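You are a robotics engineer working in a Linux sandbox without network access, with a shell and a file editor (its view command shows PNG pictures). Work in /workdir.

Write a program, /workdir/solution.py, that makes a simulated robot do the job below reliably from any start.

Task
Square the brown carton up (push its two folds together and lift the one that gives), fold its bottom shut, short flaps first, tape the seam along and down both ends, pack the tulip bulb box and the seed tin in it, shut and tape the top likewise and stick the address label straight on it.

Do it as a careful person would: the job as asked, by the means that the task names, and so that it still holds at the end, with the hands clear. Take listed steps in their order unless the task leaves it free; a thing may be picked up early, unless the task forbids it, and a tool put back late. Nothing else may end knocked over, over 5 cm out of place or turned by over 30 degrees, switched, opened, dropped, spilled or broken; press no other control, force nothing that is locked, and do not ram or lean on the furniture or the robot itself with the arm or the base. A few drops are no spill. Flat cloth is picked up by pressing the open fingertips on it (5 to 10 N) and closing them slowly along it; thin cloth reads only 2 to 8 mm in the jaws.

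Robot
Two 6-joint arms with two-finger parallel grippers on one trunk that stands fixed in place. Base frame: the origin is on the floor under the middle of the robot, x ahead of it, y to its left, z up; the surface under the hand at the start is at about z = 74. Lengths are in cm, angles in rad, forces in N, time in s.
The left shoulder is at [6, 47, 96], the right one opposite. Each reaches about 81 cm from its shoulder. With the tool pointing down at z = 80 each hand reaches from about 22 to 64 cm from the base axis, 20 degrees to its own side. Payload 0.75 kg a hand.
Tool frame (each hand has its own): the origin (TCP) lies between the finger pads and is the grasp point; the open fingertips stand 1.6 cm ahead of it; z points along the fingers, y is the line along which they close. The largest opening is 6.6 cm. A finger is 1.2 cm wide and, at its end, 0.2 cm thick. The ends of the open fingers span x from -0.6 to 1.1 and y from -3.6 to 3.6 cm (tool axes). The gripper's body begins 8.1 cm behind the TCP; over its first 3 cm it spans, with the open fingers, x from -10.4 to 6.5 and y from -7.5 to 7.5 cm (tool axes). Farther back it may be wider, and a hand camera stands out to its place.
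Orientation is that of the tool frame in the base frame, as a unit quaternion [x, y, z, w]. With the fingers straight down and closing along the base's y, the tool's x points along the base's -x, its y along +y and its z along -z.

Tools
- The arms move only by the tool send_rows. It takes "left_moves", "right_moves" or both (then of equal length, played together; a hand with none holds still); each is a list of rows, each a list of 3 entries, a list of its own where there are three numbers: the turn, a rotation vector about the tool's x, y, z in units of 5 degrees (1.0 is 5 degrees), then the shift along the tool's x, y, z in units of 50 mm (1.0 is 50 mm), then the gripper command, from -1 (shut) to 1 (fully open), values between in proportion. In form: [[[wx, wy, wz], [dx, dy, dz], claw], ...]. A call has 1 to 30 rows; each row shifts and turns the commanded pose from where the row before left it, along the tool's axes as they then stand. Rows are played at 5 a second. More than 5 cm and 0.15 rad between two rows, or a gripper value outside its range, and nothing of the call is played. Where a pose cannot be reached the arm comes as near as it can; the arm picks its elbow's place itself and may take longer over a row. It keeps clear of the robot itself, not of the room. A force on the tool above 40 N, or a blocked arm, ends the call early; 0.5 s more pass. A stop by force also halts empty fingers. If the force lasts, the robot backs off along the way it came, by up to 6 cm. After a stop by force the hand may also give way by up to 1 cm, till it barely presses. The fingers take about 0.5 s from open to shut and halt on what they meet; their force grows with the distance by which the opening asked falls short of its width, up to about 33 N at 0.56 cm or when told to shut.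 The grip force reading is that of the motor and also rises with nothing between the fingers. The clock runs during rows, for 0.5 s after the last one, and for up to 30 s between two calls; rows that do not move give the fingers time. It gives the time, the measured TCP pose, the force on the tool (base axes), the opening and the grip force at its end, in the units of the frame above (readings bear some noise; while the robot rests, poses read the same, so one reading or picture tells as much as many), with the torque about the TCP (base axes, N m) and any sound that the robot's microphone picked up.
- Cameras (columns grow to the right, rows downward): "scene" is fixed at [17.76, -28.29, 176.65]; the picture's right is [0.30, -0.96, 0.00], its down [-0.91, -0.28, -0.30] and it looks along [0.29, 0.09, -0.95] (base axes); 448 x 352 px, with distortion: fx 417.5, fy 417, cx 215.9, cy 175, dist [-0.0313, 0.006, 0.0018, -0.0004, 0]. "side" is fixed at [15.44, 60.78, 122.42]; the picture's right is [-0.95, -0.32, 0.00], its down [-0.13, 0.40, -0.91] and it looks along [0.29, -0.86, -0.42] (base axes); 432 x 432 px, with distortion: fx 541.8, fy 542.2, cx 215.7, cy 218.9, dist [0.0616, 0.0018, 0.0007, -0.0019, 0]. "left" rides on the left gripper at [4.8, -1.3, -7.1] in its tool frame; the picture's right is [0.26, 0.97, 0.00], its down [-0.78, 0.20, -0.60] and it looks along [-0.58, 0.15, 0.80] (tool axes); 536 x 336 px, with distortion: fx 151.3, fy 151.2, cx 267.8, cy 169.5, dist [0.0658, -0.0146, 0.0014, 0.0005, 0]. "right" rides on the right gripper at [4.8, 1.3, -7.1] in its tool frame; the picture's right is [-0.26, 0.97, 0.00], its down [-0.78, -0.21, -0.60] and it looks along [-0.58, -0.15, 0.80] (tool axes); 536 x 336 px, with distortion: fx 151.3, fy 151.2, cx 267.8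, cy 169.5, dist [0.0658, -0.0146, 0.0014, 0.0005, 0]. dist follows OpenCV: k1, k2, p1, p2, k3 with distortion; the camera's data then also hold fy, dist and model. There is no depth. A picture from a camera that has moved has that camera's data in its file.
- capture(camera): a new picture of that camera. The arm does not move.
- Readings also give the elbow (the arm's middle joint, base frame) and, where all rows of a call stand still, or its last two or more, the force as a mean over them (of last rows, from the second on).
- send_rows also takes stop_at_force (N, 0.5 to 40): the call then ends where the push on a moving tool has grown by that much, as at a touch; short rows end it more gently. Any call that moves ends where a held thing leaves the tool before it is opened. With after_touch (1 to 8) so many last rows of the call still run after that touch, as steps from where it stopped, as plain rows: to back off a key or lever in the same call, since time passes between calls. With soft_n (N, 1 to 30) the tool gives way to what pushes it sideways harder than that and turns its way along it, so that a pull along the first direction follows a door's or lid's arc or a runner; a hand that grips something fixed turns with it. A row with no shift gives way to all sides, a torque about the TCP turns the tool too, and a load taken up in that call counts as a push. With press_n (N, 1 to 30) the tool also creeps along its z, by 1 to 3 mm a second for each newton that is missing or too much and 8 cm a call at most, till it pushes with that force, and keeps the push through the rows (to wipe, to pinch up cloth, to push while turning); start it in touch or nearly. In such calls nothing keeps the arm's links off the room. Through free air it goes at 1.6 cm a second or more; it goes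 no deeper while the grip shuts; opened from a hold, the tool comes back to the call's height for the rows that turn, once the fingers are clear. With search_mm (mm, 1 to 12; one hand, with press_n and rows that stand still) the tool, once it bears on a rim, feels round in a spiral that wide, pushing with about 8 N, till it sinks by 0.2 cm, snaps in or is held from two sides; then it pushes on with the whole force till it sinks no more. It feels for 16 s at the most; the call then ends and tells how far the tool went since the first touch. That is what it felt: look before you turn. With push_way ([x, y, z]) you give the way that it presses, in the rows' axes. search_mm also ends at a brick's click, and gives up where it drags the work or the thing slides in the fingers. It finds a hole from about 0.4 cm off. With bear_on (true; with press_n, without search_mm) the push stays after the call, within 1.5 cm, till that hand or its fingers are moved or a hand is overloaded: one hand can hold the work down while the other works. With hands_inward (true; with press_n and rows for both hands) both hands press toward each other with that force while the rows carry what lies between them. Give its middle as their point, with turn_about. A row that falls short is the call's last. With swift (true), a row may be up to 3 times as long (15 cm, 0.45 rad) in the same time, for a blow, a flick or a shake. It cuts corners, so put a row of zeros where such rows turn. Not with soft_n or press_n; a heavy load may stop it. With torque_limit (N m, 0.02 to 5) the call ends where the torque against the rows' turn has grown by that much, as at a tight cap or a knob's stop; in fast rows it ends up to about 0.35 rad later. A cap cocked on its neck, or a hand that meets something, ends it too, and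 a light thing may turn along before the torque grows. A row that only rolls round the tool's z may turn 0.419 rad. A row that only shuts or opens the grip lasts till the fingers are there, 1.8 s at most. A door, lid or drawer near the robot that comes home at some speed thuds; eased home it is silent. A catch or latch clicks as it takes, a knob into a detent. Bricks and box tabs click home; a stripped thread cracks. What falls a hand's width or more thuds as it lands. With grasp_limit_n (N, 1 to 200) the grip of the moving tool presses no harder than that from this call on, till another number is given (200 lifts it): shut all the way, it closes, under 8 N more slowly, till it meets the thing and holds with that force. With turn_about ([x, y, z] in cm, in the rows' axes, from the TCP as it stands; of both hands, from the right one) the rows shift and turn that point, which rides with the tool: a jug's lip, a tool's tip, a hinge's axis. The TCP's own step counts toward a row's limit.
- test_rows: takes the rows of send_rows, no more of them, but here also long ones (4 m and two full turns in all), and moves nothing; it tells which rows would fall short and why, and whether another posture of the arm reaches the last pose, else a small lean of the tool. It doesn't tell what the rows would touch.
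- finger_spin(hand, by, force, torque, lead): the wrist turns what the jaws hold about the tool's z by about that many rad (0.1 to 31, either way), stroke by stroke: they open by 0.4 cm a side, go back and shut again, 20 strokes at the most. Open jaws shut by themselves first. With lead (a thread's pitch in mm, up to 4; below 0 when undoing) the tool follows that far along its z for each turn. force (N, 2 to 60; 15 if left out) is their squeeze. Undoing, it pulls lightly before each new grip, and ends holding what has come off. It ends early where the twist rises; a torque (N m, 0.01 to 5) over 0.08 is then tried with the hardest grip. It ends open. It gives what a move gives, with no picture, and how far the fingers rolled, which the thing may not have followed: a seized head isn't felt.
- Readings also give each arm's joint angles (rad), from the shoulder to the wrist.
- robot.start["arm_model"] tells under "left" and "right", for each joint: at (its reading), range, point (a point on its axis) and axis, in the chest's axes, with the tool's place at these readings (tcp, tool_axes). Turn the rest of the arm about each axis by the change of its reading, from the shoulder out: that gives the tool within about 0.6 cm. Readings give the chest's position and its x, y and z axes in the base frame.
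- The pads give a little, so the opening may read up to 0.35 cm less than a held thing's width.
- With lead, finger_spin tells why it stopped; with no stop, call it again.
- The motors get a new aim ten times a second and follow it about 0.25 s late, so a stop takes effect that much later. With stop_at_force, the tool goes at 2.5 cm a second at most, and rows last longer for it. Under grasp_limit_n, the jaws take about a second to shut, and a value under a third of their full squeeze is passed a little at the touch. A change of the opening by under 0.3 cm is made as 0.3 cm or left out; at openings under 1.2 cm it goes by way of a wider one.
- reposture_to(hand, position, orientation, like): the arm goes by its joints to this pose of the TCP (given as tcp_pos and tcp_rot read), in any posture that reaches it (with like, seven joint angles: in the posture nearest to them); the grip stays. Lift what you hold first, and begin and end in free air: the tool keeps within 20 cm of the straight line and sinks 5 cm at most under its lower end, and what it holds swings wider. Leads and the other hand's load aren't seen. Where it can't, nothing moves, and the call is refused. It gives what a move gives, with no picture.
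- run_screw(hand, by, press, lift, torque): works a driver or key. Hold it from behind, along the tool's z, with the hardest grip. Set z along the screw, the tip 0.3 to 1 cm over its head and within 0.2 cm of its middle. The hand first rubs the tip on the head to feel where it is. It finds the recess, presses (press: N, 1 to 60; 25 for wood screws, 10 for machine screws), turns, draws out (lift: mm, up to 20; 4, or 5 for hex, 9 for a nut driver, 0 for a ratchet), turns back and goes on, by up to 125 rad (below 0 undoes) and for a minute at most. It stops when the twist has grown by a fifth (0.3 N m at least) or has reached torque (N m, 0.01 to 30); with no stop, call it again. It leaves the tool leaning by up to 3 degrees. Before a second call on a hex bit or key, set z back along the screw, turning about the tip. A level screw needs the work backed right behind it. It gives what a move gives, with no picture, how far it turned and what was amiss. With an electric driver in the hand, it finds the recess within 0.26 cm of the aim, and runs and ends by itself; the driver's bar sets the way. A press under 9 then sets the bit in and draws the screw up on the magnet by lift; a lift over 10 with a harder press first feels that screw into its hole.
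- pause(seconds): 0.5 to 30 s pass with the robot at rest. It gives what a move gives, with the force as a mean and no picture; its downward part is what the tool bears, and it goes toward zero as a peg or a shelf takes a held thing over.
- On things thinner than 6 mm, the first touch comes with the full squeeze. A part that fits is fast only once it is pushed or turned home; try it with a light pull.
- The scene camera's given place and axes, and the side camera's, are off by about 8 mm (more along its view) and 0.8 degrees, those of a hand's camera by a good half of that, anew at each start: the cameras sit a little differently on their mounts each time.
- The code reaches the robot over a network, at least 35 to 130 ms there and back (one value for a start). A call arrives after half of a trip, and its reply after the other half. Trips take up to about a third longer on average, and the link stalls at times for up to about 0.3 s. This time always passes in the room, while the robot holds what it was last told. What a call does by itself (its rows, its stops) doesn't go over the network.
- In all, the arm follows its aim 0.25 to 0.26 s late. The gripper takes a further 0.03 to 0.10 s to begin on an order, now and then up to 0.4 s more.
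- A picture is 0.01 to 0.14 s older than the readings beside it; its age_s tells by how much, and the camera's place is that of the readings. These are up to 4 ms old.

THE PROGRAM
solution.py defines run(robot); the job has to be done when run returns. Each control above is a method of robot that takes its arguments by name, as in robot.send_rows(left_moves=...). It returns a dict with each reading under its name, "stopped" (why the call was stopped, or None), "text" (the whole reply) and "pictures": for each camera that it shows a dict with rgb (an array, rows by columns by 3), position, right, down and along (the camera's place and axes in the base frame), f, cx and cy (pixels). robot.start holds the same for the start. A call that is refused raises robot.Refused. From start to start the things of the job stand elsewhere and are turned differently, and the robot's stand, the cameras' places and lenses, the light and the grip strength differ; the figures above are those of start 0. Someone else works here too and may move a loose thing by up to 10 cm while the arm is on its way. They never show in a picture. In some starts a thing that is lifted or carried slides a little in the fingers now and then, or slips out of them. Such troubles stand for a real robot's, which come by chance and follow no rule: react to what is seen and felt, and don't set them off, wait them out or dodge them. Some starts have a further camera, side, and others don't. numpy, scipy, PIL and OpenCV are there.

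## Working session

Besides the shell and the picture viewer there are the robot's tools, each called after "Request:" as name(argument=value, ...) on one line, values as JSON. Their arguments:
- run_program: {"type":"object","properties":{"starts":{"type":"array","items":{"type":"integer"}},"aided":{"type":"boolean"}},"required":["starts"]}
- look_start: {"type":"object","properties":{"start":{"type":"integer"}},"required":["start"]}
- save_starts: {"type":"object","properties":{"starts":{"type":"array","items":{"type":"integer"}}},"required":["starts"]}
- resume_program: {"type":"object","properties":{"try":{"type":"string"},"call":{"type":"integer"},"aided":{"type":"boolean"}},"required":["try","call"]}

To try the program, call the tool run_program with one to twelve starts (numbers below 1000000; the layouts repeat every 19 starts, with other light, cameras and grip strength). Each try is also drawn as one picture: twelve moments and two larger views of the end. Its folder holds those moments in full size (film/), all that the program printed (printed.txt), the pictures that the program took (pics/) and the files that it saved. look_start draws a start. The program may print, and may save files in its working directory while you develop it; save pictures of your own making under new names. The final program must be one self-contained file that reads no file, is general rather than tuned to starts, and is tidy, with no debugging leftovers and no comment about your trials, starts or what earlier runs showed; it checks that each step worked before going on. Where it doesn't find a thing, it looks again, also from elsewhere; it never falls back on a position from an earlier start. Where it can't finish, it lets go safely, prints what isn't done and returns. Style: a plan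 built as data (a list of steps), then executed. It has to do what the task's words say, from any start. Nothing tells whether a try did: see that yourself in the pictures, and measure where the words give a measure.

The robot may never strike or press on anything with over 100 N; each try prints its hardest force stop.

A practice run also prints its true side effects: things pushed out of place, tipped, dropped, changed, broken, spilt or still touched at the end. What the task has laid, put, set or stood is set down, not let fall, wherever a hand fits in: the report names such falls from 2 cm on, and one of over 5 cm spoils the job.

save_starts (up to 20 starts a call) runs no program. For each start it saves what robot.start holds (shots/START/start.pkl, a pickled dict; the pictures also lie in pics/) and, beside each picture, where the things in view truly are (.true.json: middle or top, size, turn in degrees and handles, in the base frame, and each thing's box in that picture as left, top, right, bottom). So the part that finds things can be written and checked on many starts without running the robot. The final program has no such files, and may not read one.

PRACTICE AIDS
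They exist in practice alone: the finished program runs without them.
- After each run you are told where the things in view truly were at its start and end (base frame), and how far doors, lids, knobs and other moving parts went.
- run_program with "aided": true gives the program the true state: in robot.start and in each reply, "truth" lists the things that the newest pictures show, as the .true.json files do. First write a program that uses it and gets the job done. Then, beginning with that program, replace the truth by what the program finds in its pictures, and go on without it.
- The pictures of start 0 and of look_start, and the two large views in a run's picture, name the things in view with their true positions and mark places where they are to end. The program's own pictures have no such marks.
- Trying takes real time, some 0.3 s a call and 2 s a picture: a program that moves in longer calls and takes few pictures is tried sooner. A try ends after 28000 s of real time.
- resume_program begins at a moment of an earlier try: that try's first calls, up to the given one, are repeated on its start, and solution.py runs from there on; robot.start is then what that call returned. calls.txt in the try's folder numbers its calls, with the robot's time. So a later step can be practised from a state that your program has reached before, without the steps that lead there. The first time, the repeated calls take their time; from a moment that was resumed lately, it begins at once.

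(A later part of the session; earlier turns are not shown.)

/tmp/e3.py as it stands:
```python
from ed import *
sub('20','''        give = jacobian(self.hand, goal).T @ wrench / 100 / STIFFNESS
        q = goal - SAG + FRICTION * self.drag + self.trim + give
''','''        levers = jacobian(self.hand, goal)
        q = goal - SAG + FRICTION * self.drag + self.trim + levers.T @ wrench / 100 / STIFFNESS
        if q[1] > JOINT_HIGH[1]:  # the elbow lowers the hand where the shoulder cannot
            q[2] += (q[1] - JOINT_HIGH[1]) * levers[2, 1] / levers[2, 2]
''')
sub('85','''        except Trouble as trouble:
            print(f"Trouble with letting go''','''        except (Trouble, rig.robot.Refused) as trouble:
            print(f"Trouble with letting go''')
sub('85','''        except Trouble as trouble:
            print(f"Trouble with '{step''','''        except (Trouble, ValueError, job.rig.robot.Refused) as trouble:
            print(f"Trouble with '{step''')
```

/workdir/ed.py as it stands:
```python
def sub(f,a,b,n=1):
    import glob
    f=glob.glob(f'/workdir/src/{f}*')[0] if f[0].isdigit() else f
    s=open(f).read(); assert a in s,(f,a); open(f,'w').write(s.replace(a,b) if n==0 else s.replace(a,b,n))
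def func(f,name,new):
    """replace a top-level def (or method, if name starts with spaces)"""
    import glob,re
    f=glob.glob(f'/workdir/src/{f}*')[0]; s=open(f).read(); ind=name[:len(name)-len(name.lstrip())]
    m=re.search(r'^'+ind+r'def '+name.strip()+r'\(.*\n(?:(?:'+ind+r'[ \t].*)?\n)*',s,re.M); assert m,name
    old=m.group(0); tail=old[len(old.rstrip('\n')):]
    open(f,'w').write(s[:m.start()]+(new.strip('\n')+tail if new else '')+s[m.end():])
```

Request:
run_program(starts=[165,169,159,162,166,152,155,160], aided=true)

```text
start 165: the program ran to its end; ended at 951 s after 521 calls; force stops 0; side effects: none; picture: runs/129_start165/film.png
truly, at the start (base frame, cm): brown carton middle [30.0, -22.0, 74.2], turned -90.0 degrees; tulip bulb box middle [24.3, -0.1, 77.5], turned -107.0 degrees; brown carton inside top [25.5, -22.0, 81.8], turned -90.0 degrees; seed tin middle [35.9, 10.0, 77.7], turned -171.0 degrees; address label middle [44.0, 1.5, 81.5], turned -90.0 degrees; label feeder middle [46.6, 1.5, 77.7], turned -90.0 degrees; brown carton back top flap middle [38.9, -37.0, 75.1], turned to 0.0 degrees (shut 90.0, open 0.0); leaflet middle [65.9, -33.5, 87.3], turned -90.0 degrees; brown carton left top flap middle [38.5, -19.0, 74.8], turned to 0.0 degrees (shut 90.0, open 0.0); brown carton back wall middle [30.0, -37.0, 75.1], turned to 178.0 degrees (shut 90.0, open 0.0); brown carton left wall middle [30.0, -19.0, 74.8], turned to 2.0 degrees (shut 90.0, open 0.0); brown carton front top flap middle [38.9, -22.0, 74.2], turned to 0.0 degrees (shut 90.0, open 0.0); brown carton right wall middle [30.0, -40.0, 74.4], turned to 2.0 degrees (shut 90.0, open 0.0); brown carton left bottom flap middle [21.5,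 -19.0, 74.8], turned to 0.0 degrees (shut 90.0, open 0.0); brown carton front bottom flap middle [21.1, -22.0, 74.2], turned to 0.0 degrees (shut 90.0, open 0.0); red tape gun middle [33.9, -60.1, 76.9], turned 10.0 degrees
truly, at the end (base frame, cm): brown carton middle [23.5, -16.5, 86.6], turned -75.0 degrees; tulip bulb box middle [46.4, 17.3, 77.5], turned -107.0 degrees; brown carton inside top [30.9, -14.5, 91.1], turned -75.0 degrees; seed tin middle [38.3, 25.5, 77.7], turned -172.0 degrees; address label middle [44.0, 1.5, 81.5], turned -90.0 degrees; red tape gun middle [22.5, -52.8, 76.9], turned -98.0 degrees
truly, parts that move: brown carton back top flap turns from 90 (shut) to 0 (open) degrees: 0 at the start, -0.1 to 2.1 on the way, 0.5 at the end; brown carton left top flap turns from 90 (shut) to 0 (open) degrees: 0 at the start, 0 to 8.1 on the way, 1.1 at the end; brown carton back wall turns from 90 (shut) to 0 (open) degrees: 178 at the start, 45 to 178 on the way, 91.5 at the end; brown carton left wall turns from 90 (shut) to 0 (open) degrees: 2 at the start, 2 to 135 on the way, 88.5 at the end; brown carton front top flap turns from 90 (shut) to 0 (open) degrees: 0 at the start, -1.6 to 1.7 on the way, -0.1 at the end; brown carton right wall turns from 90 (shut) to 0 (open) degrees: 2 at the start, 2 to 135 on the way, 88.5 at the end; brown carton left bottom flap turns from 90 (shut) to 0 (open) degrees: 0 at the start, 0 to 97.1 on the way, 88.2 at the end; brown carton front bottom flap turns from 90 (shut) to 0 (open) degrees: 0 at the start, -1.5 to 90.3 on the way, 52.4 at the end
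Trouble with 'take the tape gun': dropped
Trouble with 'take the tape gun': dropped
Trouble with 'take the tape gun': the fingers missed the tape gun
Trouble with 'take the tape gun': the fingers missed the tape gun
Trouble with 'take the tape gun': the fingers missed the tape gun
Trouble with 'take the tape gun': the right hand fell short
Trouble with 'take the tape gun': the right hand fell short
Trouble with 'take the tape gun': the fingers missed the tape gun
Trouble with 'take the tape gun': the fingers missed the tape gun
GAVE UP at 11

start 169: the program ran to its end; ended at 1096 s after 587 calls; force stops 0; side effects: none; picture: runs/129_start169/film.png
truly, at the start (base frame, cm): brown carton middle [30.2, -12.2, 74.2], turned -66.0 degrees; tulip bulb box middle [31.0, 6.0, 77.5], turned 15.0 degrees; brown carton inside top [26.1, -14.0, 81.8], turned -66.0 degrees; seed tin middle [22.3, 15.3, 77.7], turned -105.0 degrees; address label middle [36.1, 19.0, 81.5], turned -54.0 degrees; label feeder middle [38.2, 20.5, 77.7], turned -54.0 degrees; brown carton back top flap middle [44.4, -22.3, 75.1], turned to 0.0 degrees (shut 90.0, open 0.0); brown carton back wall middle [36.2, -25.9, 75.1], turned to 178.0 degrees (shut 90.0, open 0.0); brown carton left top flap middle [36.7, -6.0, 74.8], turned to 0.0 degrees (shut 90.0, open 0.0); brown carton front top flap middle [38.3, -8.6, 74.2], turned to 0.0 degrees (shut 90.0, open 0.0); brown carton right top flap middle [45.2, -25.2, 74.4], turned to -0.0 degrees (shut 90.0, open 0.0); brown carton right wall middle [37.5, -28.7, 74.4], turned to 2.0 degrees (shut 90.0, open 0.0); brown carton left wall middle [28.9, -9.5, 74.8], turned to 2.0 degrees (shut 90.0, open 0.0); brown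 carton back bottom flap middle [28.1, -29.5, 75.1], turned to 0.0 degrees (shut 90.0, open 0.0); brown carton front bottom flap middle [22.0, -15.8, 74.2], turned to 0.0 degrees (shut 90.0, open 0.0); brown carton right bottom flap middle [29.7, -32.1, 74.4], turned to -0.0 degrees (shut 90.0, open 0.0)
truly, at the end (base frame, cm): brown carton middle [31.0, -14.3, 86.6], turned -63.0 degrees; tulip bulb box middle [31.7, 33.7, 77.5], turned 15.0 degrees; brown carton inside top [37.8, -10.8, 91.1], turned -63.0 degrees; seed tin middle [24.2, 23.5, 77.7], turned -105.0 degrees; address label middle [36.1, 19.0, 81.5], turned -54.0 degrees; red tape gun middle [25.9, -43.1, 76.9], turned -76.0 degrees; label feeder middle [38.2, 20.5, 77.7], turned -54.0 degrees
truly, parts that move: brown carton back top flap turns from 90 (shut) to 0 (open) degrees: 0 at the start, -0.5 to 2.7 on the way, 0.8 at the end; brown carton back wall turns from 90 (shut) to 0 (open) degrees: 178 at the start, 45 to 178 on the way, 90.5 at the end; brown carton left top flap turns from 90 (shut) to 0 (open) degrees: 0 at the start, 0 to 0 on the way, 0 at the end; brown carton front top flap turns from 90 (shut) to 0 (open) degrees: 0 at the start, -0.7 to 2.4 on the way, 0.7 at the end; brown carton right top flap turns from 90 (shut) to 0 (open) degrees: -0 at the start, -0 to -0 on the way, -0 at the end; brown carton right wall turns from 90 (shut) to 0 (open) degrees: 2 at the start, 2 to 135 on the way, 89.5 at the end; brown carton left wall turns from 90 (shut) to 0 (open) degrees: 2 at the start, 2 to 135 on the way, 89.5 at the end; brown carton back bottom flap turns from 90 (shut) to 0 (open) degrees: 0 at the start, -7.6 to 90.5 on the way, 52.9 at the end
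Trouble with 'take the tape gun': dropped
Trouble with 'take the tape gun': the tape gun stands on edge
Trouble with 'take the tape gun': dropped
Trouble with 'take the tape gun': the right hand fell short
Trouble with 'take the tape gun': the right hand fell short
Trouble with 'take the tape gun': the right hand fell short
Trouble with 'take the tape gun': the right hand fell short
Trouble with 'take the tape gun': the right hand fell short
Trouble with 'take the tape gun': the right hand fell short
GAVE UP at 11

start 159: the program ran to its end; ended at 1694 s after 859 calls; force stops 7, the hardest at 62 N; side effects: none; picture: runs/129_start159/film.png
truly, at the start (base frame, cm): brown carton middle [35.8, -10.6, 74.2], turned -88.0 degrees; tulip bulb box middle [29.3, 10.2, 77.5], turned 1.0 degrees; brown carton inside top [31.4, -10.7, 81.8], turned -88.0 degrees; seed tin middle [27.2, 18.5, 77.7], turned -98.0 degrees; address label middle [48.2, 11.5, 81.5], turned -112.0 degrees; label feeder middle [50.6, 10.5, 77.7], turned -112.0 degrees; brown carton left wall middle [35.7, -7.6, 74.8], turned to 2.0 degrees (shut 90.0, open 0.0); brown carton left bottom flap middle [27.2, -7.9, 74.8], turned to 0.0 degrees (shut 90.0, open 0.0); brown carton front bottom flap middle [26.9, -10.9, 74.2], turned to 0.0 degrees (shut 90.0, open 0.0); brown carton back wall middle [36.4, -25.6, 75.1], turned to 178.0 degrees (shut 90.0, open 0.0); brown carton back bottom flap middle [27.5, -25.9, 75.1], turned to 0.0 degrees (shut 90.0, open 0.0); brown carton left top flap middle [44.2, -7.2, 74.8], turned to 0.0 degrees (shut 90.0, open 0.0); brown carton front top flap middle [44.7, -10.2, 74.2], turned to 0.0 degrees (shut 90.0, open 0.0);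 brown carton right wall middle [36.5, -28.6, 74.4], turned to 2.0 degrees (shut 90.0, open 0.0); brown carton right bottom flap middle [28.0, -28.9, 74.4], turned to -0.0 degrees (shut 90.0, open 0.0); brown carton back top flap middle [45.3, -25.2, 75.1], turned to 0.0 degrees (shut 90.0, open 0.0)
truly, at the end (base frame, cm): brown carton middle [33.3, -0.5, 86.6], turned -63.0 degrees; tulip bulb box middle [39.3, 31.8, 77.5], turned 1.0 degrees; brown carton inside top [40.1, 3.0, 91.1], turned -63.0 degrees; seed tin middle [26.1, 32.1, 77.7], turned -99.0 degrees; address label middle [50.9, 13.1, 81.6], turned -117.0 degrees; brown carton left wall middle [35.4, 12.4, 86.6], turned to 88.9 degrees (shut 90.0, open 0.0); brown carton left bottom flap middle [37.1, 8.9, 91.3], turned to 89.9 degrees (shut 90.0, open 0.0); brown carton left top flap middle [35.4, 12.4, 78.2], turned to 0.0 degrees (shut 90.0, open 0.0)
truly, parts that move: brown carton left wall turns from 90 (shut) to 0 (open) degrees: 2 at the start, 2 to 135 on the way, 88.9 at the end; brown carton left bottom flap turns from 90 (shut) to 0 (open) degrees: 0 at the start, 0 to 101.1 on the way, 89.9 at the end; brown carton front bottom flap turns from 90 (shut) to 0 (open) degrees: 0 at the start, -9.1 to 90.3 on the way, 89.9 at the end; brown carton back wall turns from 90 (shut) to 0 (open) degrees: 178 at the start, 45 to 178 on the way, 91.1 at the end; brown carton back bottom flap turns from 90 (shut) to 0 (open) degrees: 0 at the start, -10.9 to 90.5 on the way, 90.2 at the end; brown carton left top flap turns from 90 (shut) to 0 (open) degrees: 0 at the start, 0 to 0 on the way, 0 at the end; brown carton front top flap turns from 90 (shut) to 0 (open) degrees: 0 at the start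, -6.3 to 4.9 on the way, -1 at the end; brown carton right wall turns from 90 (shut) to 0 (open) degrees: 2 at the start, 2 to 135 on the way, 88.9 at the end
Trouble with 'fold the bottom's far long flap': the far flap did not fold
Trouble with 'take the tape gun': dropped
Trouble with 'take the tape gun': dropped
Trouble with 'take the tape gun': dropped
Trouble with 'take the tape gun': dropped
Trouble with 'put the tape gun back': dropped
Trouble with 'put the tape gun back': stopped in row 1 (right hand): the force on the tool passed its limit at 40 N (the readings are from after the stop); the commanded pose is now the measured one
Trouble with 'put the tape gun back': stopped in row 20 (right hand): the held thing left the tool; the commanded pose is now the measured one
Trouble with 'put the tape gun back': stopped in row 6 (right hand): the force on the tool passed its limit at 40 N (the readings are from after the stop); the commanded pose is now the measured one
Trouble with 'put the tape gun back': stopped in row 3 (right hand): the force on the tool passed its limit at 40 N (the readings are from after the stop); the commanded pose is now the measured one
Trouble with 'put the tape gun back': stopped in row 5 (right hand): the force on the tool passed its limit at 62 N (the readings are from after the stop); the commanded pose is now the measured one
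Trouble with 'put the tape gun back': stopped in row 5 (right hand): the force on the tool passed its limit at 54 N (the readings are from after the stop); the commanded pose is now the measured one
Trouble with 'put the tape gun back': stopped in row 6 (right hand): the force on the tool passed its limit at 40 N (the readings are from after the stop); the commanded pose is now the measured one
Trouble with 'put the tape gun back': stopped in row 6 (right hand): the force on the tool passed its limit at 41 N (the readings are from after the stop); the commanded pose is now the measured one
GAVE UP at 13

start 162: the program ran to its end; ended at 950 s after 531 calls; force stops 0; side effects: none; picture: runs/129_start162/film.png
truly, at the start (base frame, cm): brown carton middle [30.9, -13.8, 74.2], turned -74.0 degrees; tulip bulb box middle [30.0, 10.5, 77.5], turned 23.0 degrees; brown carton inside top [26.6, -15.1, 81.8], turned -74.0 degrees; seed tin middle [35.3, 21.9, 77.7], turned -112.0 degrees; address label middle [49.9, 14.2, 81.5], turned -83.0 degrees; brown carton left wall middle [30.1, -10.9, 74.8], turned to 2.0 degrees (shut 90.0, open 0.0); brown carton left bottom flap middle [21.9, -13.3, 74.8], turned to 0.0 degrees (shut 90.0, open 0.0); brown carton front bottom flap middle [22.4, -16.3, 74.2], turned to 0.0 degrees (shut 90.0, open 0.0); brown carton left top flap middle [38.3, -8.6, 74.8], turned to 0.0 degrees (shut 90.0, open 0.0); label feeder middle [52.5, 14.5, 77.7], turned -83.0 degrees; brown carton front top flap middle [39.5, -11.4, 74.2], turned to 0.0 degrees (shut 90.0, open 0.0); brown carton back wall middle [35.0, -28.3, 75.1], turned to 178.0 degrees (shut 90.0, open 0.0); brown carton back bottom flap middle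 [26.5, -30.7, 75.1], turned to 0.0 degrees (shut 90.0, open 0.0); brown carton back top flap middle [43.6, -25.8, 75.1], turned to 0.0 degrees (shut 90.0, open 0.0); brown carton right wall middle [35.9, -31.2, 74.4], turned to 2.0 degrees (shut 90.0, open 0.0); brown carton right bottom flap middle [27.7, -33.5, 74.4], turned to -0.0 degrees (shut 90.0, open 0.0)
truly, at the end (base frame, cm): brown carton middle [31.0, -16.2, 86.6], turned -58.0 degrees; tulip bulb box middle [27.9, 30.1, 77.5], turned 23.0 degrees; brown carton inside top [37.5, -12.1, 91.1], turned -58.0 degrees; seed tin middle [44.1, 27.9, 77.7], turned -111.0 degrees; address label middle [49.9, 14.2, 81.5], turned -83.0 degrees; red tape gun middle [40.5, -49.1, 76.9], turned 8.0 degrees
truly, parts that move: brown carton left wall turns from 90 (shut) to 0 (open) degrees: 2 at the start, 2 to 135 on the way, 88.5 at the end; brown carton left bottom flap turns from 90 (shut) to 0 (open) degrees: 0 at the start, 0 to 97.1 on the way, 89.9 at the end; brown carton front bottom flap turns from 90 (shut) to 0 (open) degrees: 0 at the start, 0 to 90.3 on the way, 90.2 at the end; brown carton left top flap turns from 90 (shut) to 0 (open) degrees: 0 at the start, 0 to 0 on the way, 0 at the end; brown carton front top flap turns from 90 (shut) to 0 (open) degrees: 0 at the start, 0 to 3.7 on the way, 0.8 at the end; brown carton back wall turns from 90 (shut) to 0 (open) degrees: 178 at the start, 45 to 178 on the way, 91.5 at the end; brown carton back bottom flap turns from 90 (shut) to 0 (open) degrees: 0 at the start, -8.1 to 90.3 on the way, 90.2 at the end; brown carton back top flap turns from 90 (shut) to 0 (open) degrees: 0 at the start, -0.4 to 5.8 on the way, 1.8 at the end
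Trouble with 'take the tape gun': dropped
Trouble with 'take the tape gun': dropped
Trouble with 'take the tape gun': dropped
Trouble with 'take the tape gun': dropped
Trouble with 'put the tape gun back': dropped

start 166: the program ran to its end; ended at 1265 s after 695 calls; force stops 0; side effects: none; picture: runs/129_start166/film.png
truly, at the start (base frame, cm): brown carton middle [37.4, -27.1, 74.2], turned -61.0 degrees; tulip bulb box middle [37.4, -5.8, 77.5], turned 174.0 degrees; brown carton inside top [33.5, -29.3, 81.8], turned -61.0 degrees; seed tin middle [35.1, 8.0, 77.7], turned -84.0 degrees; address label middle [53.0, -3.2, 81.5], turned -120.0 degrees; brown carton front bottom flap middle [29.6, -31.4, 74.2], turned to 0.0 degrees (shut 90.0, open 0.0); brown carton left bottom flap middle [28.5, -28.6, 74.8], turned to 0.0 degrees (shut 90.0, open 0.0); brown carton back bottom flap middle [36.8, -44.5, 75.1], turned to 0.0 degrees (shut 90.0, open 0.0); brown carton left wall middle [35.9, -24.5, 74.8], turned to 2.0 degrees (shut 90.0, open 0.0); brown carton back wall middle [44.6, -40.3, 75.1], turned to 178.0 degrees (shut 90.0, open 0.0); brown carton right bottom flap middle [38.6, -47.0, 74.4], turned to -0.0 degrees (shut 90.0, open 0.0); label feeder middle [55.2, -4.5, 77.7], turned -120.0 degrees; brown carton right wall middle [46.0, -42.9, 74.4], turned to 2.0 degrees (shut 90.0, open 0.0); brown carton left top flap middle [43.4, -20.4, 74.8], turned to 0.0 degrees (shut 90.0, open 0.0); brown carton front top flap middle [45.2, -22.9, 74.2], turned to 0.0 degrees (shut 90.0, open 0.0); brown carton back top flap middle [52.4, -36.0, 75.1], turned to 0.0 degrees (shut 90.0, open 0.0)
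truly, at the end (base frame, cm): brown carton middle [29.9, -15.9, 86.6], turned -59.0 degrees; tulip bulb box middle [51.7, 19.3, 77.5], turned 174.0 degrees; brown carton inside top [36.4, -11.9, 91.1], turned -59.0 degrees; seed tin middle [45.2, 11.7, 77.7], turned -85.0 degrees; address label middle [53.0, -3.2, 81.5], turned -120.0 degrees; red tape gun middle [40.4, -66.9, 76.9], turned 35.0 degrees
truly, parts that move: brown carton front bottom flap turns from 90 (shut) to 0 (open) degrees: 0 at the start, 0 to 90.3 on the way, 90.3 at the end; brown carton left bottom flap turns from 90 (shut) to 0 (open) degrees: 0 at the start, 0 to 97.9 on the way, 90 at the end; brown carton back bottom flap turns from 90 (shut) to 0 (open) degrees: 0 at the start, -6.5 to 90.5 on the way, 90.3 at the end; brown carton left wall turns from 90 (shut) to 0 (open) degrees: 2 at the start, 2 to 135 on the way, 88.1 at the end; brown carton back wall turns from 90 (shut) to 0 (open) degrees: 178 at the start, 45 to 178 on the way, 91.9 at the end; brown carton right bottom flap turns from 90 (shut) to 0 (open) degrees: -0 at the start, -0 to 133.3 on the way, 90 at the end; brown carton right wall turns from 90 (shut) to 0 (open) degrees: 2 at the start, 2 to 135 on the way, 88.1 at the end; brown carton left top flap turns from 90 (shut) to 0 (open) degrees: 0 at the start, 0 to 0 on the way, 0 at the end
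Trouble with 'slide the flat carton to where there is room': the flat carton did not come along
Trouble with 'slide the flat carton to where there is room': the flat carton did not come along
Trouble with 'take the tape gun': dropped
Trouble with 'take the tape gun': the tape gun stands on edge
Trouble with 'take the tape gun': the tape gun stands on edge
Trouble with 'take the tape gun': dropped
Trouble with 'take the tape gun': dropped
Trouble with 'take the tape gun': dropped
Trouble with 'put the tape gun back': dropped
Trouble with 'put the tape gun back': stopped in row 4 (right hand): the held thing left the tool; the commanded pose is now the measured one

start 152: the program ran to its end; ended at 945 s after 550 calls; force stops 0; side effects: none; picture: runs/129_start152/film.png
truly, at the start (base frame, cm): brown carton middle [43.0, -22.6, 74.2], turned -95.0 degrees; tulip bulb box middle [40.0, 0.0, 77.5], turned 1.0 degrees; brown carton inside top [38.6, -22.2, 81.8], turned -95.0 degrees; seed tin middle [44.1, 11.4, 77.7], turned -57.0 degrees; address label middle [60.1, -1.1, 81.5], turned -90.0 degrees; brown carton back bottom flap middle [32.9, -36.8, 75.1], turned to 0.0 degrees (shut 90.0, open 0.0); brown carton back wall middle [41.8, -37.5, 75.1], turned to 178.0 degrees (shut 90.0, open 0.0); brown carton right bottom flap middle [33.1, -39.8, 74.4], turned to -0.0 degrees (shut 90.0, open 0.0); brown carton right wall middle [41.6, -40.5, 74.4], turned to 2.0 degrees (shut 90.0, open 0.0); brown carton front bottom flap middle [34.2, -21.8, 74.2], turned to 0.0 degrees (shut 90.0, open 0.0); brown carton left bottom flap middle [34.8, -18.9, 74.8], turned to 0.0 degrees (shut 90.0, open 0.0); brown carton left wall middle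 [43.3, -19.6, 74.8], turned to 2.0 degrees (shut 90.0, open 0.0); brown carton back top flap middle [50.7, -38.2, 75.1], turned to 0.0 degrees (shut 90.0, open 0.0); brown carton right top flap middle [50.0, -41.2, 74.4], turned to -0.0 degrees (shut 90.0, open 0.0); label feeder middle [62.7, -1.1, 77.7], turned -90.0 degrees; brown carton front top flap middle [51.9, -23.3, 74.2], turned to 0.0 degrees (shut 90.0, open 0.0)
truly, at the end (base frame, cm): brown carton middle [32.2, -16.2, 86.6], turned -57.0 degrees; tulip bulb box middle [50.2, 25.4, 77.5], turned 0.0 degrees; brown carton inside top [38.6, -12.1, 91.1], turned -57.0 degrees; seed tin middle [50.0, 15.6, 77.7], turned -57.0 degrees; address label middle [60.1, -1.1, 81.5], turned -90.0 degrees
truly, parts that move: brown carton back bottom flap turns from 90 (shut) to 0 (open) degrees: 0 at the start, -5.9 to 90.4 on the way, 90.3 at the end; brown carton back wall turns from 90 (shut) to 0 (open) degrees: 178 at the start, 45 to 178 on the way, 91.3 at the end; brown carton right bottom flap turns from 90 (shut) to 0 (open) degrees: -0 at the start, -0 to 141.2 on the way, 90 at the end; brown carton right wall turns from 90 (shut) to 0 (open) degrees: 2 at the start, 2 to 135 on the way, 88.7 at the end; brown carton front bottom flap turns from 90 (shut) to 0 (open) degrees: 0 at the start, 0 to 90.3 on the way, 90.3 at the end; brown carton left bottom flap turns from 90 (shut) to 0 (open) degrees: 0 at the start, 0 to 93.9 on the way, 90 at the end; brown carton left wall turns from 90 (shut) to 0 (open) degrees: 2 at the start, 2 to 135 on the way, 88.7 at the end; brown carton back top flap turns from 90 (shut) to 0 (open) degrees: 0 at the start, 0 to 4.5 on the way, 1.7 at the end
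Trouble with 'take the tape gun': dropped
Trouble with 'take the tape gun': dropped
Trouble with 'take the tape gun': dropped
Trouble with 'take the tape gun': dropped
Trouble with 'put the tape gun back': dropped

start 155: the program ran to its end; ended at 852 s after 470 calls; force stops 0; side effects: none; picture: runs/129_start155/film.png
truly, at the start (base frame, cm): tulip bulb box middle [36.4, 3.7, 77.5], turned 53.0 degrees; brown carton inside top [44.4, -15.0, 81.8], turned -101.0 degrees; seed tin middle [31.9, 22.2, 77.7], turned -168.0 degrees; address label middle [52.2, 4.2, 81.5], turned -99.0 degrees; label feeder middle [54.7, 3.8, 77.7], turned -99.0 degrees; brown carton left bottom flap middle [41.0, -11.3, 74.8], turned to 0.0 degrees (shut 90.0, open 0.0); brown carton front bottom flap middle [40.0, -14.1, 74.2], turned to 0.0 degrees (shut 90.0, open 0.0); brown carton back bottom flap middle [37.1, -28.8, 75.1], turned to 0.0 degrees (shut 90.0, open 0.0); brown carton left wall middle [49.3, -12.9, 74.8], turned to 2.0 degrees (shut 90.0, open 0.0); brown carton right bottom flap middle [36.9, -31.9, 74.4], turned to -0.0 degrees (shut 90.0, open 0.0); brown carton back wall middle [45.8, -30.6, 75.1], turned to 178.0 degrees (shut 90.0, open 0.0); brown carton right wall middle [45.2, -33.5, 74.4], turned to 2.0 degrees (shut 90.0, open 0.0)
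truly, at the end (base frame, cm): brown carton middle [31.6, -15.3, 86.6], turned -57.0 degrees; tulip bulb box middle [53.7, 21.8, 77.5], turned 53.0 degrees; brown carton inside top [38.0, -11.2, 91.1], turned -57.0 degrees; seed tin middle [31.6, 29.9, 77.7], turned -167.0 degrees; address label middle [52.2, 4.2, 81.5], turned -99.0 degrees
truly, parts that move: brown carton left bottom flap turns from 90 (shut) to 0 (open) degrees: 0 at the start, 0 to 96.1 on the way, 88.7 at the end; brown carton front bottom flap turns from 90 (shut) to 0 (open) degrees: 0 at the start, 0 to 90.3 on the way, 52.7 at the end; brown carton back bottom flap turns from 90 (shut) to 0 (open) degrees: 0 at the start, -5.9 to 90.4 on the way, 53.1 at the end; brown carton left wall turns from 90 (shut) to 0 (open) degrees: 2 at the start, 2 to 135 on the way, 87.7 at the end; brown carton right bottom flap turns from 90 (shut) to 0 (open) degrees: -0 at the start, -0 to 130.2 on the way, 88.7 at the end; brown carton back wall turns from 90 (shut) to 0 (open) degrees: 178 at the start, 45 to 178 on the way, 92.3 at the end; brown carton right wall turns from 90 (shut) to 0 (open) degrees: 2 at the start, 2 to 135 on the way, 87.7 at the end; brown carton left top flap turns from 90 (shut) to 0 (open) degrees: 0 at the start, 0 to 4.8 on the way, 1.1 at the end
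Trouble with 'slide the flat carton to where there is room': the flat carton did not come along
Trouble with 'slide the flat carton to where there is room': the flat carton did not come along
Trouble with 'take the tape gun': dropped
Trouble with 'take the tape gun': dropped
Trouble with 'take the tape gun': the tape gun stands on edge
Trouble with 'take the tape gun': the tape gun is not to be seen
Trouble with 'take the tape gun': the tape gun is not to be seen
Trouble with 'take the tape gun': the tape gun is not to be seen
Trouble with 'take the tape gun': the tape gun is not to be seen
Trouble with 'take the tape gun': the tape gun is not to be seen
Trouble with 'take the tape gun': the tape gun is not to be seen
GAVE UP at 11

start 160: the program ran to its end; ended at 884 s after 459 calls; force stops 0; side effects: none; picture: runs/129_start160/film.png
truly, at the start (base frame, cm): brown carton middle [38.8, -20.0, 74.2], turned -81.0 degrees; tulip bulb box middle [27.4, 3.6, 77.5], turned -33.0 degrees; brown carton inside top [34.4, -20.7, 81.8], turned -81.0 degrees; seed tin middle [31.5, 17.3, 77.7], turned -39.0 degrees; address label middle [48.3, 6.1, 81.5], turned -85.0 degrees; label feeder middle [50.9, 6.3, 77.7], turned -85.0 degrees; brown carton back wall middle [41.1, -34.9, 75.1], turned to 178.0 degrees (shut 90.0, open 0.0); brown carton left wall middle [38.4, -17.1, 74.8], turned to 2.0 degrees (shut 90.0, open 0.0); brown carton back bottom flap middle [32.3, -36.2, 75.1], turned to 0.0 degrees (shut 90.0, open 0.0); brown carton right wall middle [41.5, -37.9, 74.4], turned to 2.0 degrees (shut 90.0, open 0.0); brown carton left bottom flap middle [30.0, -18.3, 74.8], turned to 0.0 degrees (shut 90.0, open 0.0); brown carton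 right bottom flap middle [33.1, -39.1, 74.4], turned to -0.0 degrees (shut 90.0, open 0.0); brown carton left top flap middle [46.8, -15.8, 74.8], turned to 0.0 degrees (shut 90.0, open 0.0); brown carton back top flap middle [49.9, -33.5, 75.1], turned to 0.0 degrees (shut 90.0, open 0.0); brown carton front bottom flap middle [30.1, -21.4, 74.2], turned to 0.0 degrees (shut 90.0, open 0.0); brown carton right top flap middle [49.9, -36.6, 74.4], turned to -0.0 degrees (shut 90.0, open 0.0)
truly, at the end (base frame, cm): brown carton middle [30.5, -12.4, 86.6], turned -67.0 degrees; tulip bulb box middle [46.1, 23.8, 77.5], turned -33.0 degrees; brown carton inside top [37.5, -9.3, 91.1], turned -67.0 degrees; seed tin middle [31.8, 30.1, 77.7], turned -39.0 degrees; address label middle [48.3, 6.1, 81.5], turned -85.0 degrees; red tape gun middle [28.9, -44.8, 78.6], turned 7.0 degrees
truly, parts that move: brown carton back wall turns from 90 (shut) to 0 (open) degrees: 178 at the start, 45 to 178 on the way, 91.7 at the end; brown carton left wall turns from 90 (shut) to 0 (open) degrees: 2 at the start, 2 to 135 on the way, 88.3 at the end; brown carton back bottom flap turns from 90 (shut) to 0 (open) degrees: 0 at the start, -11 to 90.3 on the way, 53 at the end; brown carton right wall turns from 90 (shut) to 0 (open) degrees: 2 at the start, 2 to 135 on the way, 88.3 at the end; brown carton left bottom flap turns from 90 (shut) to 0 (open) degrees: 0 at the start, 0 to 96.7 on the way, 88.4 at the end; brown carton right bottom flap turns from 90 (shut) to 0 (open) degrees: -0 at the start, -0 to 128.6 on the way, 88.4 at the end; brown carton left top flap turns from 90 (shut) to 0 (open) degrees: 0 at the start, 0 to 0 on the way, 0 at the end; brown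 carton back top flap turns from 90 (shut) to 0 (open) degrees: 0 at the start, 0 to 4.1 on the way, 0.4 at the end
Trouble with 'take the tape gun': dropped
Trouble with 'take the tape gun': the tape gun stands on edge
Trouble with 'take the tape gun': the tape gun stands on edge
Trouble with 'take the tape gun': the tape gun stands on edge
Trouble with 'take the tape gun': the tape gun stands on edge
Trouble with 'take the tape gun': the tape gun stands on edge
Trouble with 'take the tape gun': the tape gun stands on edge
Trouble with 'take the tape gun': the tape gun stands on edge
Trouble with 'take the tape gun': the tape gun stands on edge
GAVE UP at 11
```

```bash
cd /workdir && ls src && wc -l src/* && cat gl.sh && cat e3.py
```

```text
10_geometry.py
20_rig.py
30_camera.py
35_fit.py
40_things.py
45_job.py
55_square.py
60_close.py
65_tape.py
70_pack.py
75_label.py
80_plan.py
85_steps.py
   219 src/10_geometry.py
   263 src/20_rig.py
   252 src/30_camera.py
   102 src/35_fit.py
   116 src/40_things.py
   207 src/45_job.py
   223 src/55_square.py
   189 src/60_close.py
   262 src/65_tape.py
   192 src/70_pack.py
    97 src/75_label.py
   209 src/80_plan.py
   305 src/85_steps.py
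  2636 total
#!/bin/bash
for d in runs/$1_start*; do echo "--- $d"; sed -n '/^## 11/,$p' $d/log.txt | grep -o "DROP.*\|see tape gun.*\|Trouble.*\|see standing carton ([^)]*)" | sed "s/Trouble with '[^']*'/T/; s/see tape gun/g/; s/see standing carton/box/; s/the force on the tool passed its limit at//; s/(the readings.*stop)//;s/; the comm.*//; s/DROP\(...\).*->/D\1/" | grep -v "m=0.00\|T: dropped" | sed 's/ m=/ /; s/ #[0-9]*//; s/  */ /g; s/\([0-9][0-9]\)\.[0-9]/\1/g' | cut -c1-90 | awk '/^box/{if($0==b)next; b=$0} {k=substr($0,1,12)} k!=p{printf "%s%s", /^D|^T/?"\n":" | ", $0} {p=k} END{print ""}' | head -22; done
TRACE={'box'}
DROPS={11:4,13:1}; LEFT=[None]
def _send(s,orders,o=Rig.send,**kw):
    a=s.right
    if 'right' in orders and a.grip==-1 and 1.8<a.width<2.8 and DROPS.get(FIRST) and len(orders)==1 and orders['right'][-1][1]==-1:
        if LEFT[0] is None: LEFT[0]=int(RNG.integers(4,17) if FIRST==11 else RNG.integers(4,11))
        n=len(orders['right'])
        if n>=LEFT[0]:
            k=LEFT[0]; LEFT[0]=None; DROPS[FIRST]-=1; rows=orders['right'][:k]
            o(s,{'right':rows+[(rows[-1][0],1)]*5}); a.goal=a.q.copy(); a.grip=1
            r=s.robot; r.pause(seconds=1.5); r.capture(camera='right'); r.capture(camera='scene'); g=r.all['red tape gun']
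            log('DROP',FIRST,a.pose.p.round(),'->',g['handles'][0],g['yaw'],g['tilt'],g['foot_top_z'])
            raise Stopped('dropped')
        LEFT[0]-=n
    return o(s,orders,**kw)
Rig.send=_send
def run(robot):
    globals()['RNG']=np.random.default_rng(int(robot.start['left_tcp_pos'][0]*100))
    if MOCK: DROPS.clear()
    for i in (11,13): PLAN[i]=PLAN[i]._replace(tries=9)
    go(robot,0,14)
```

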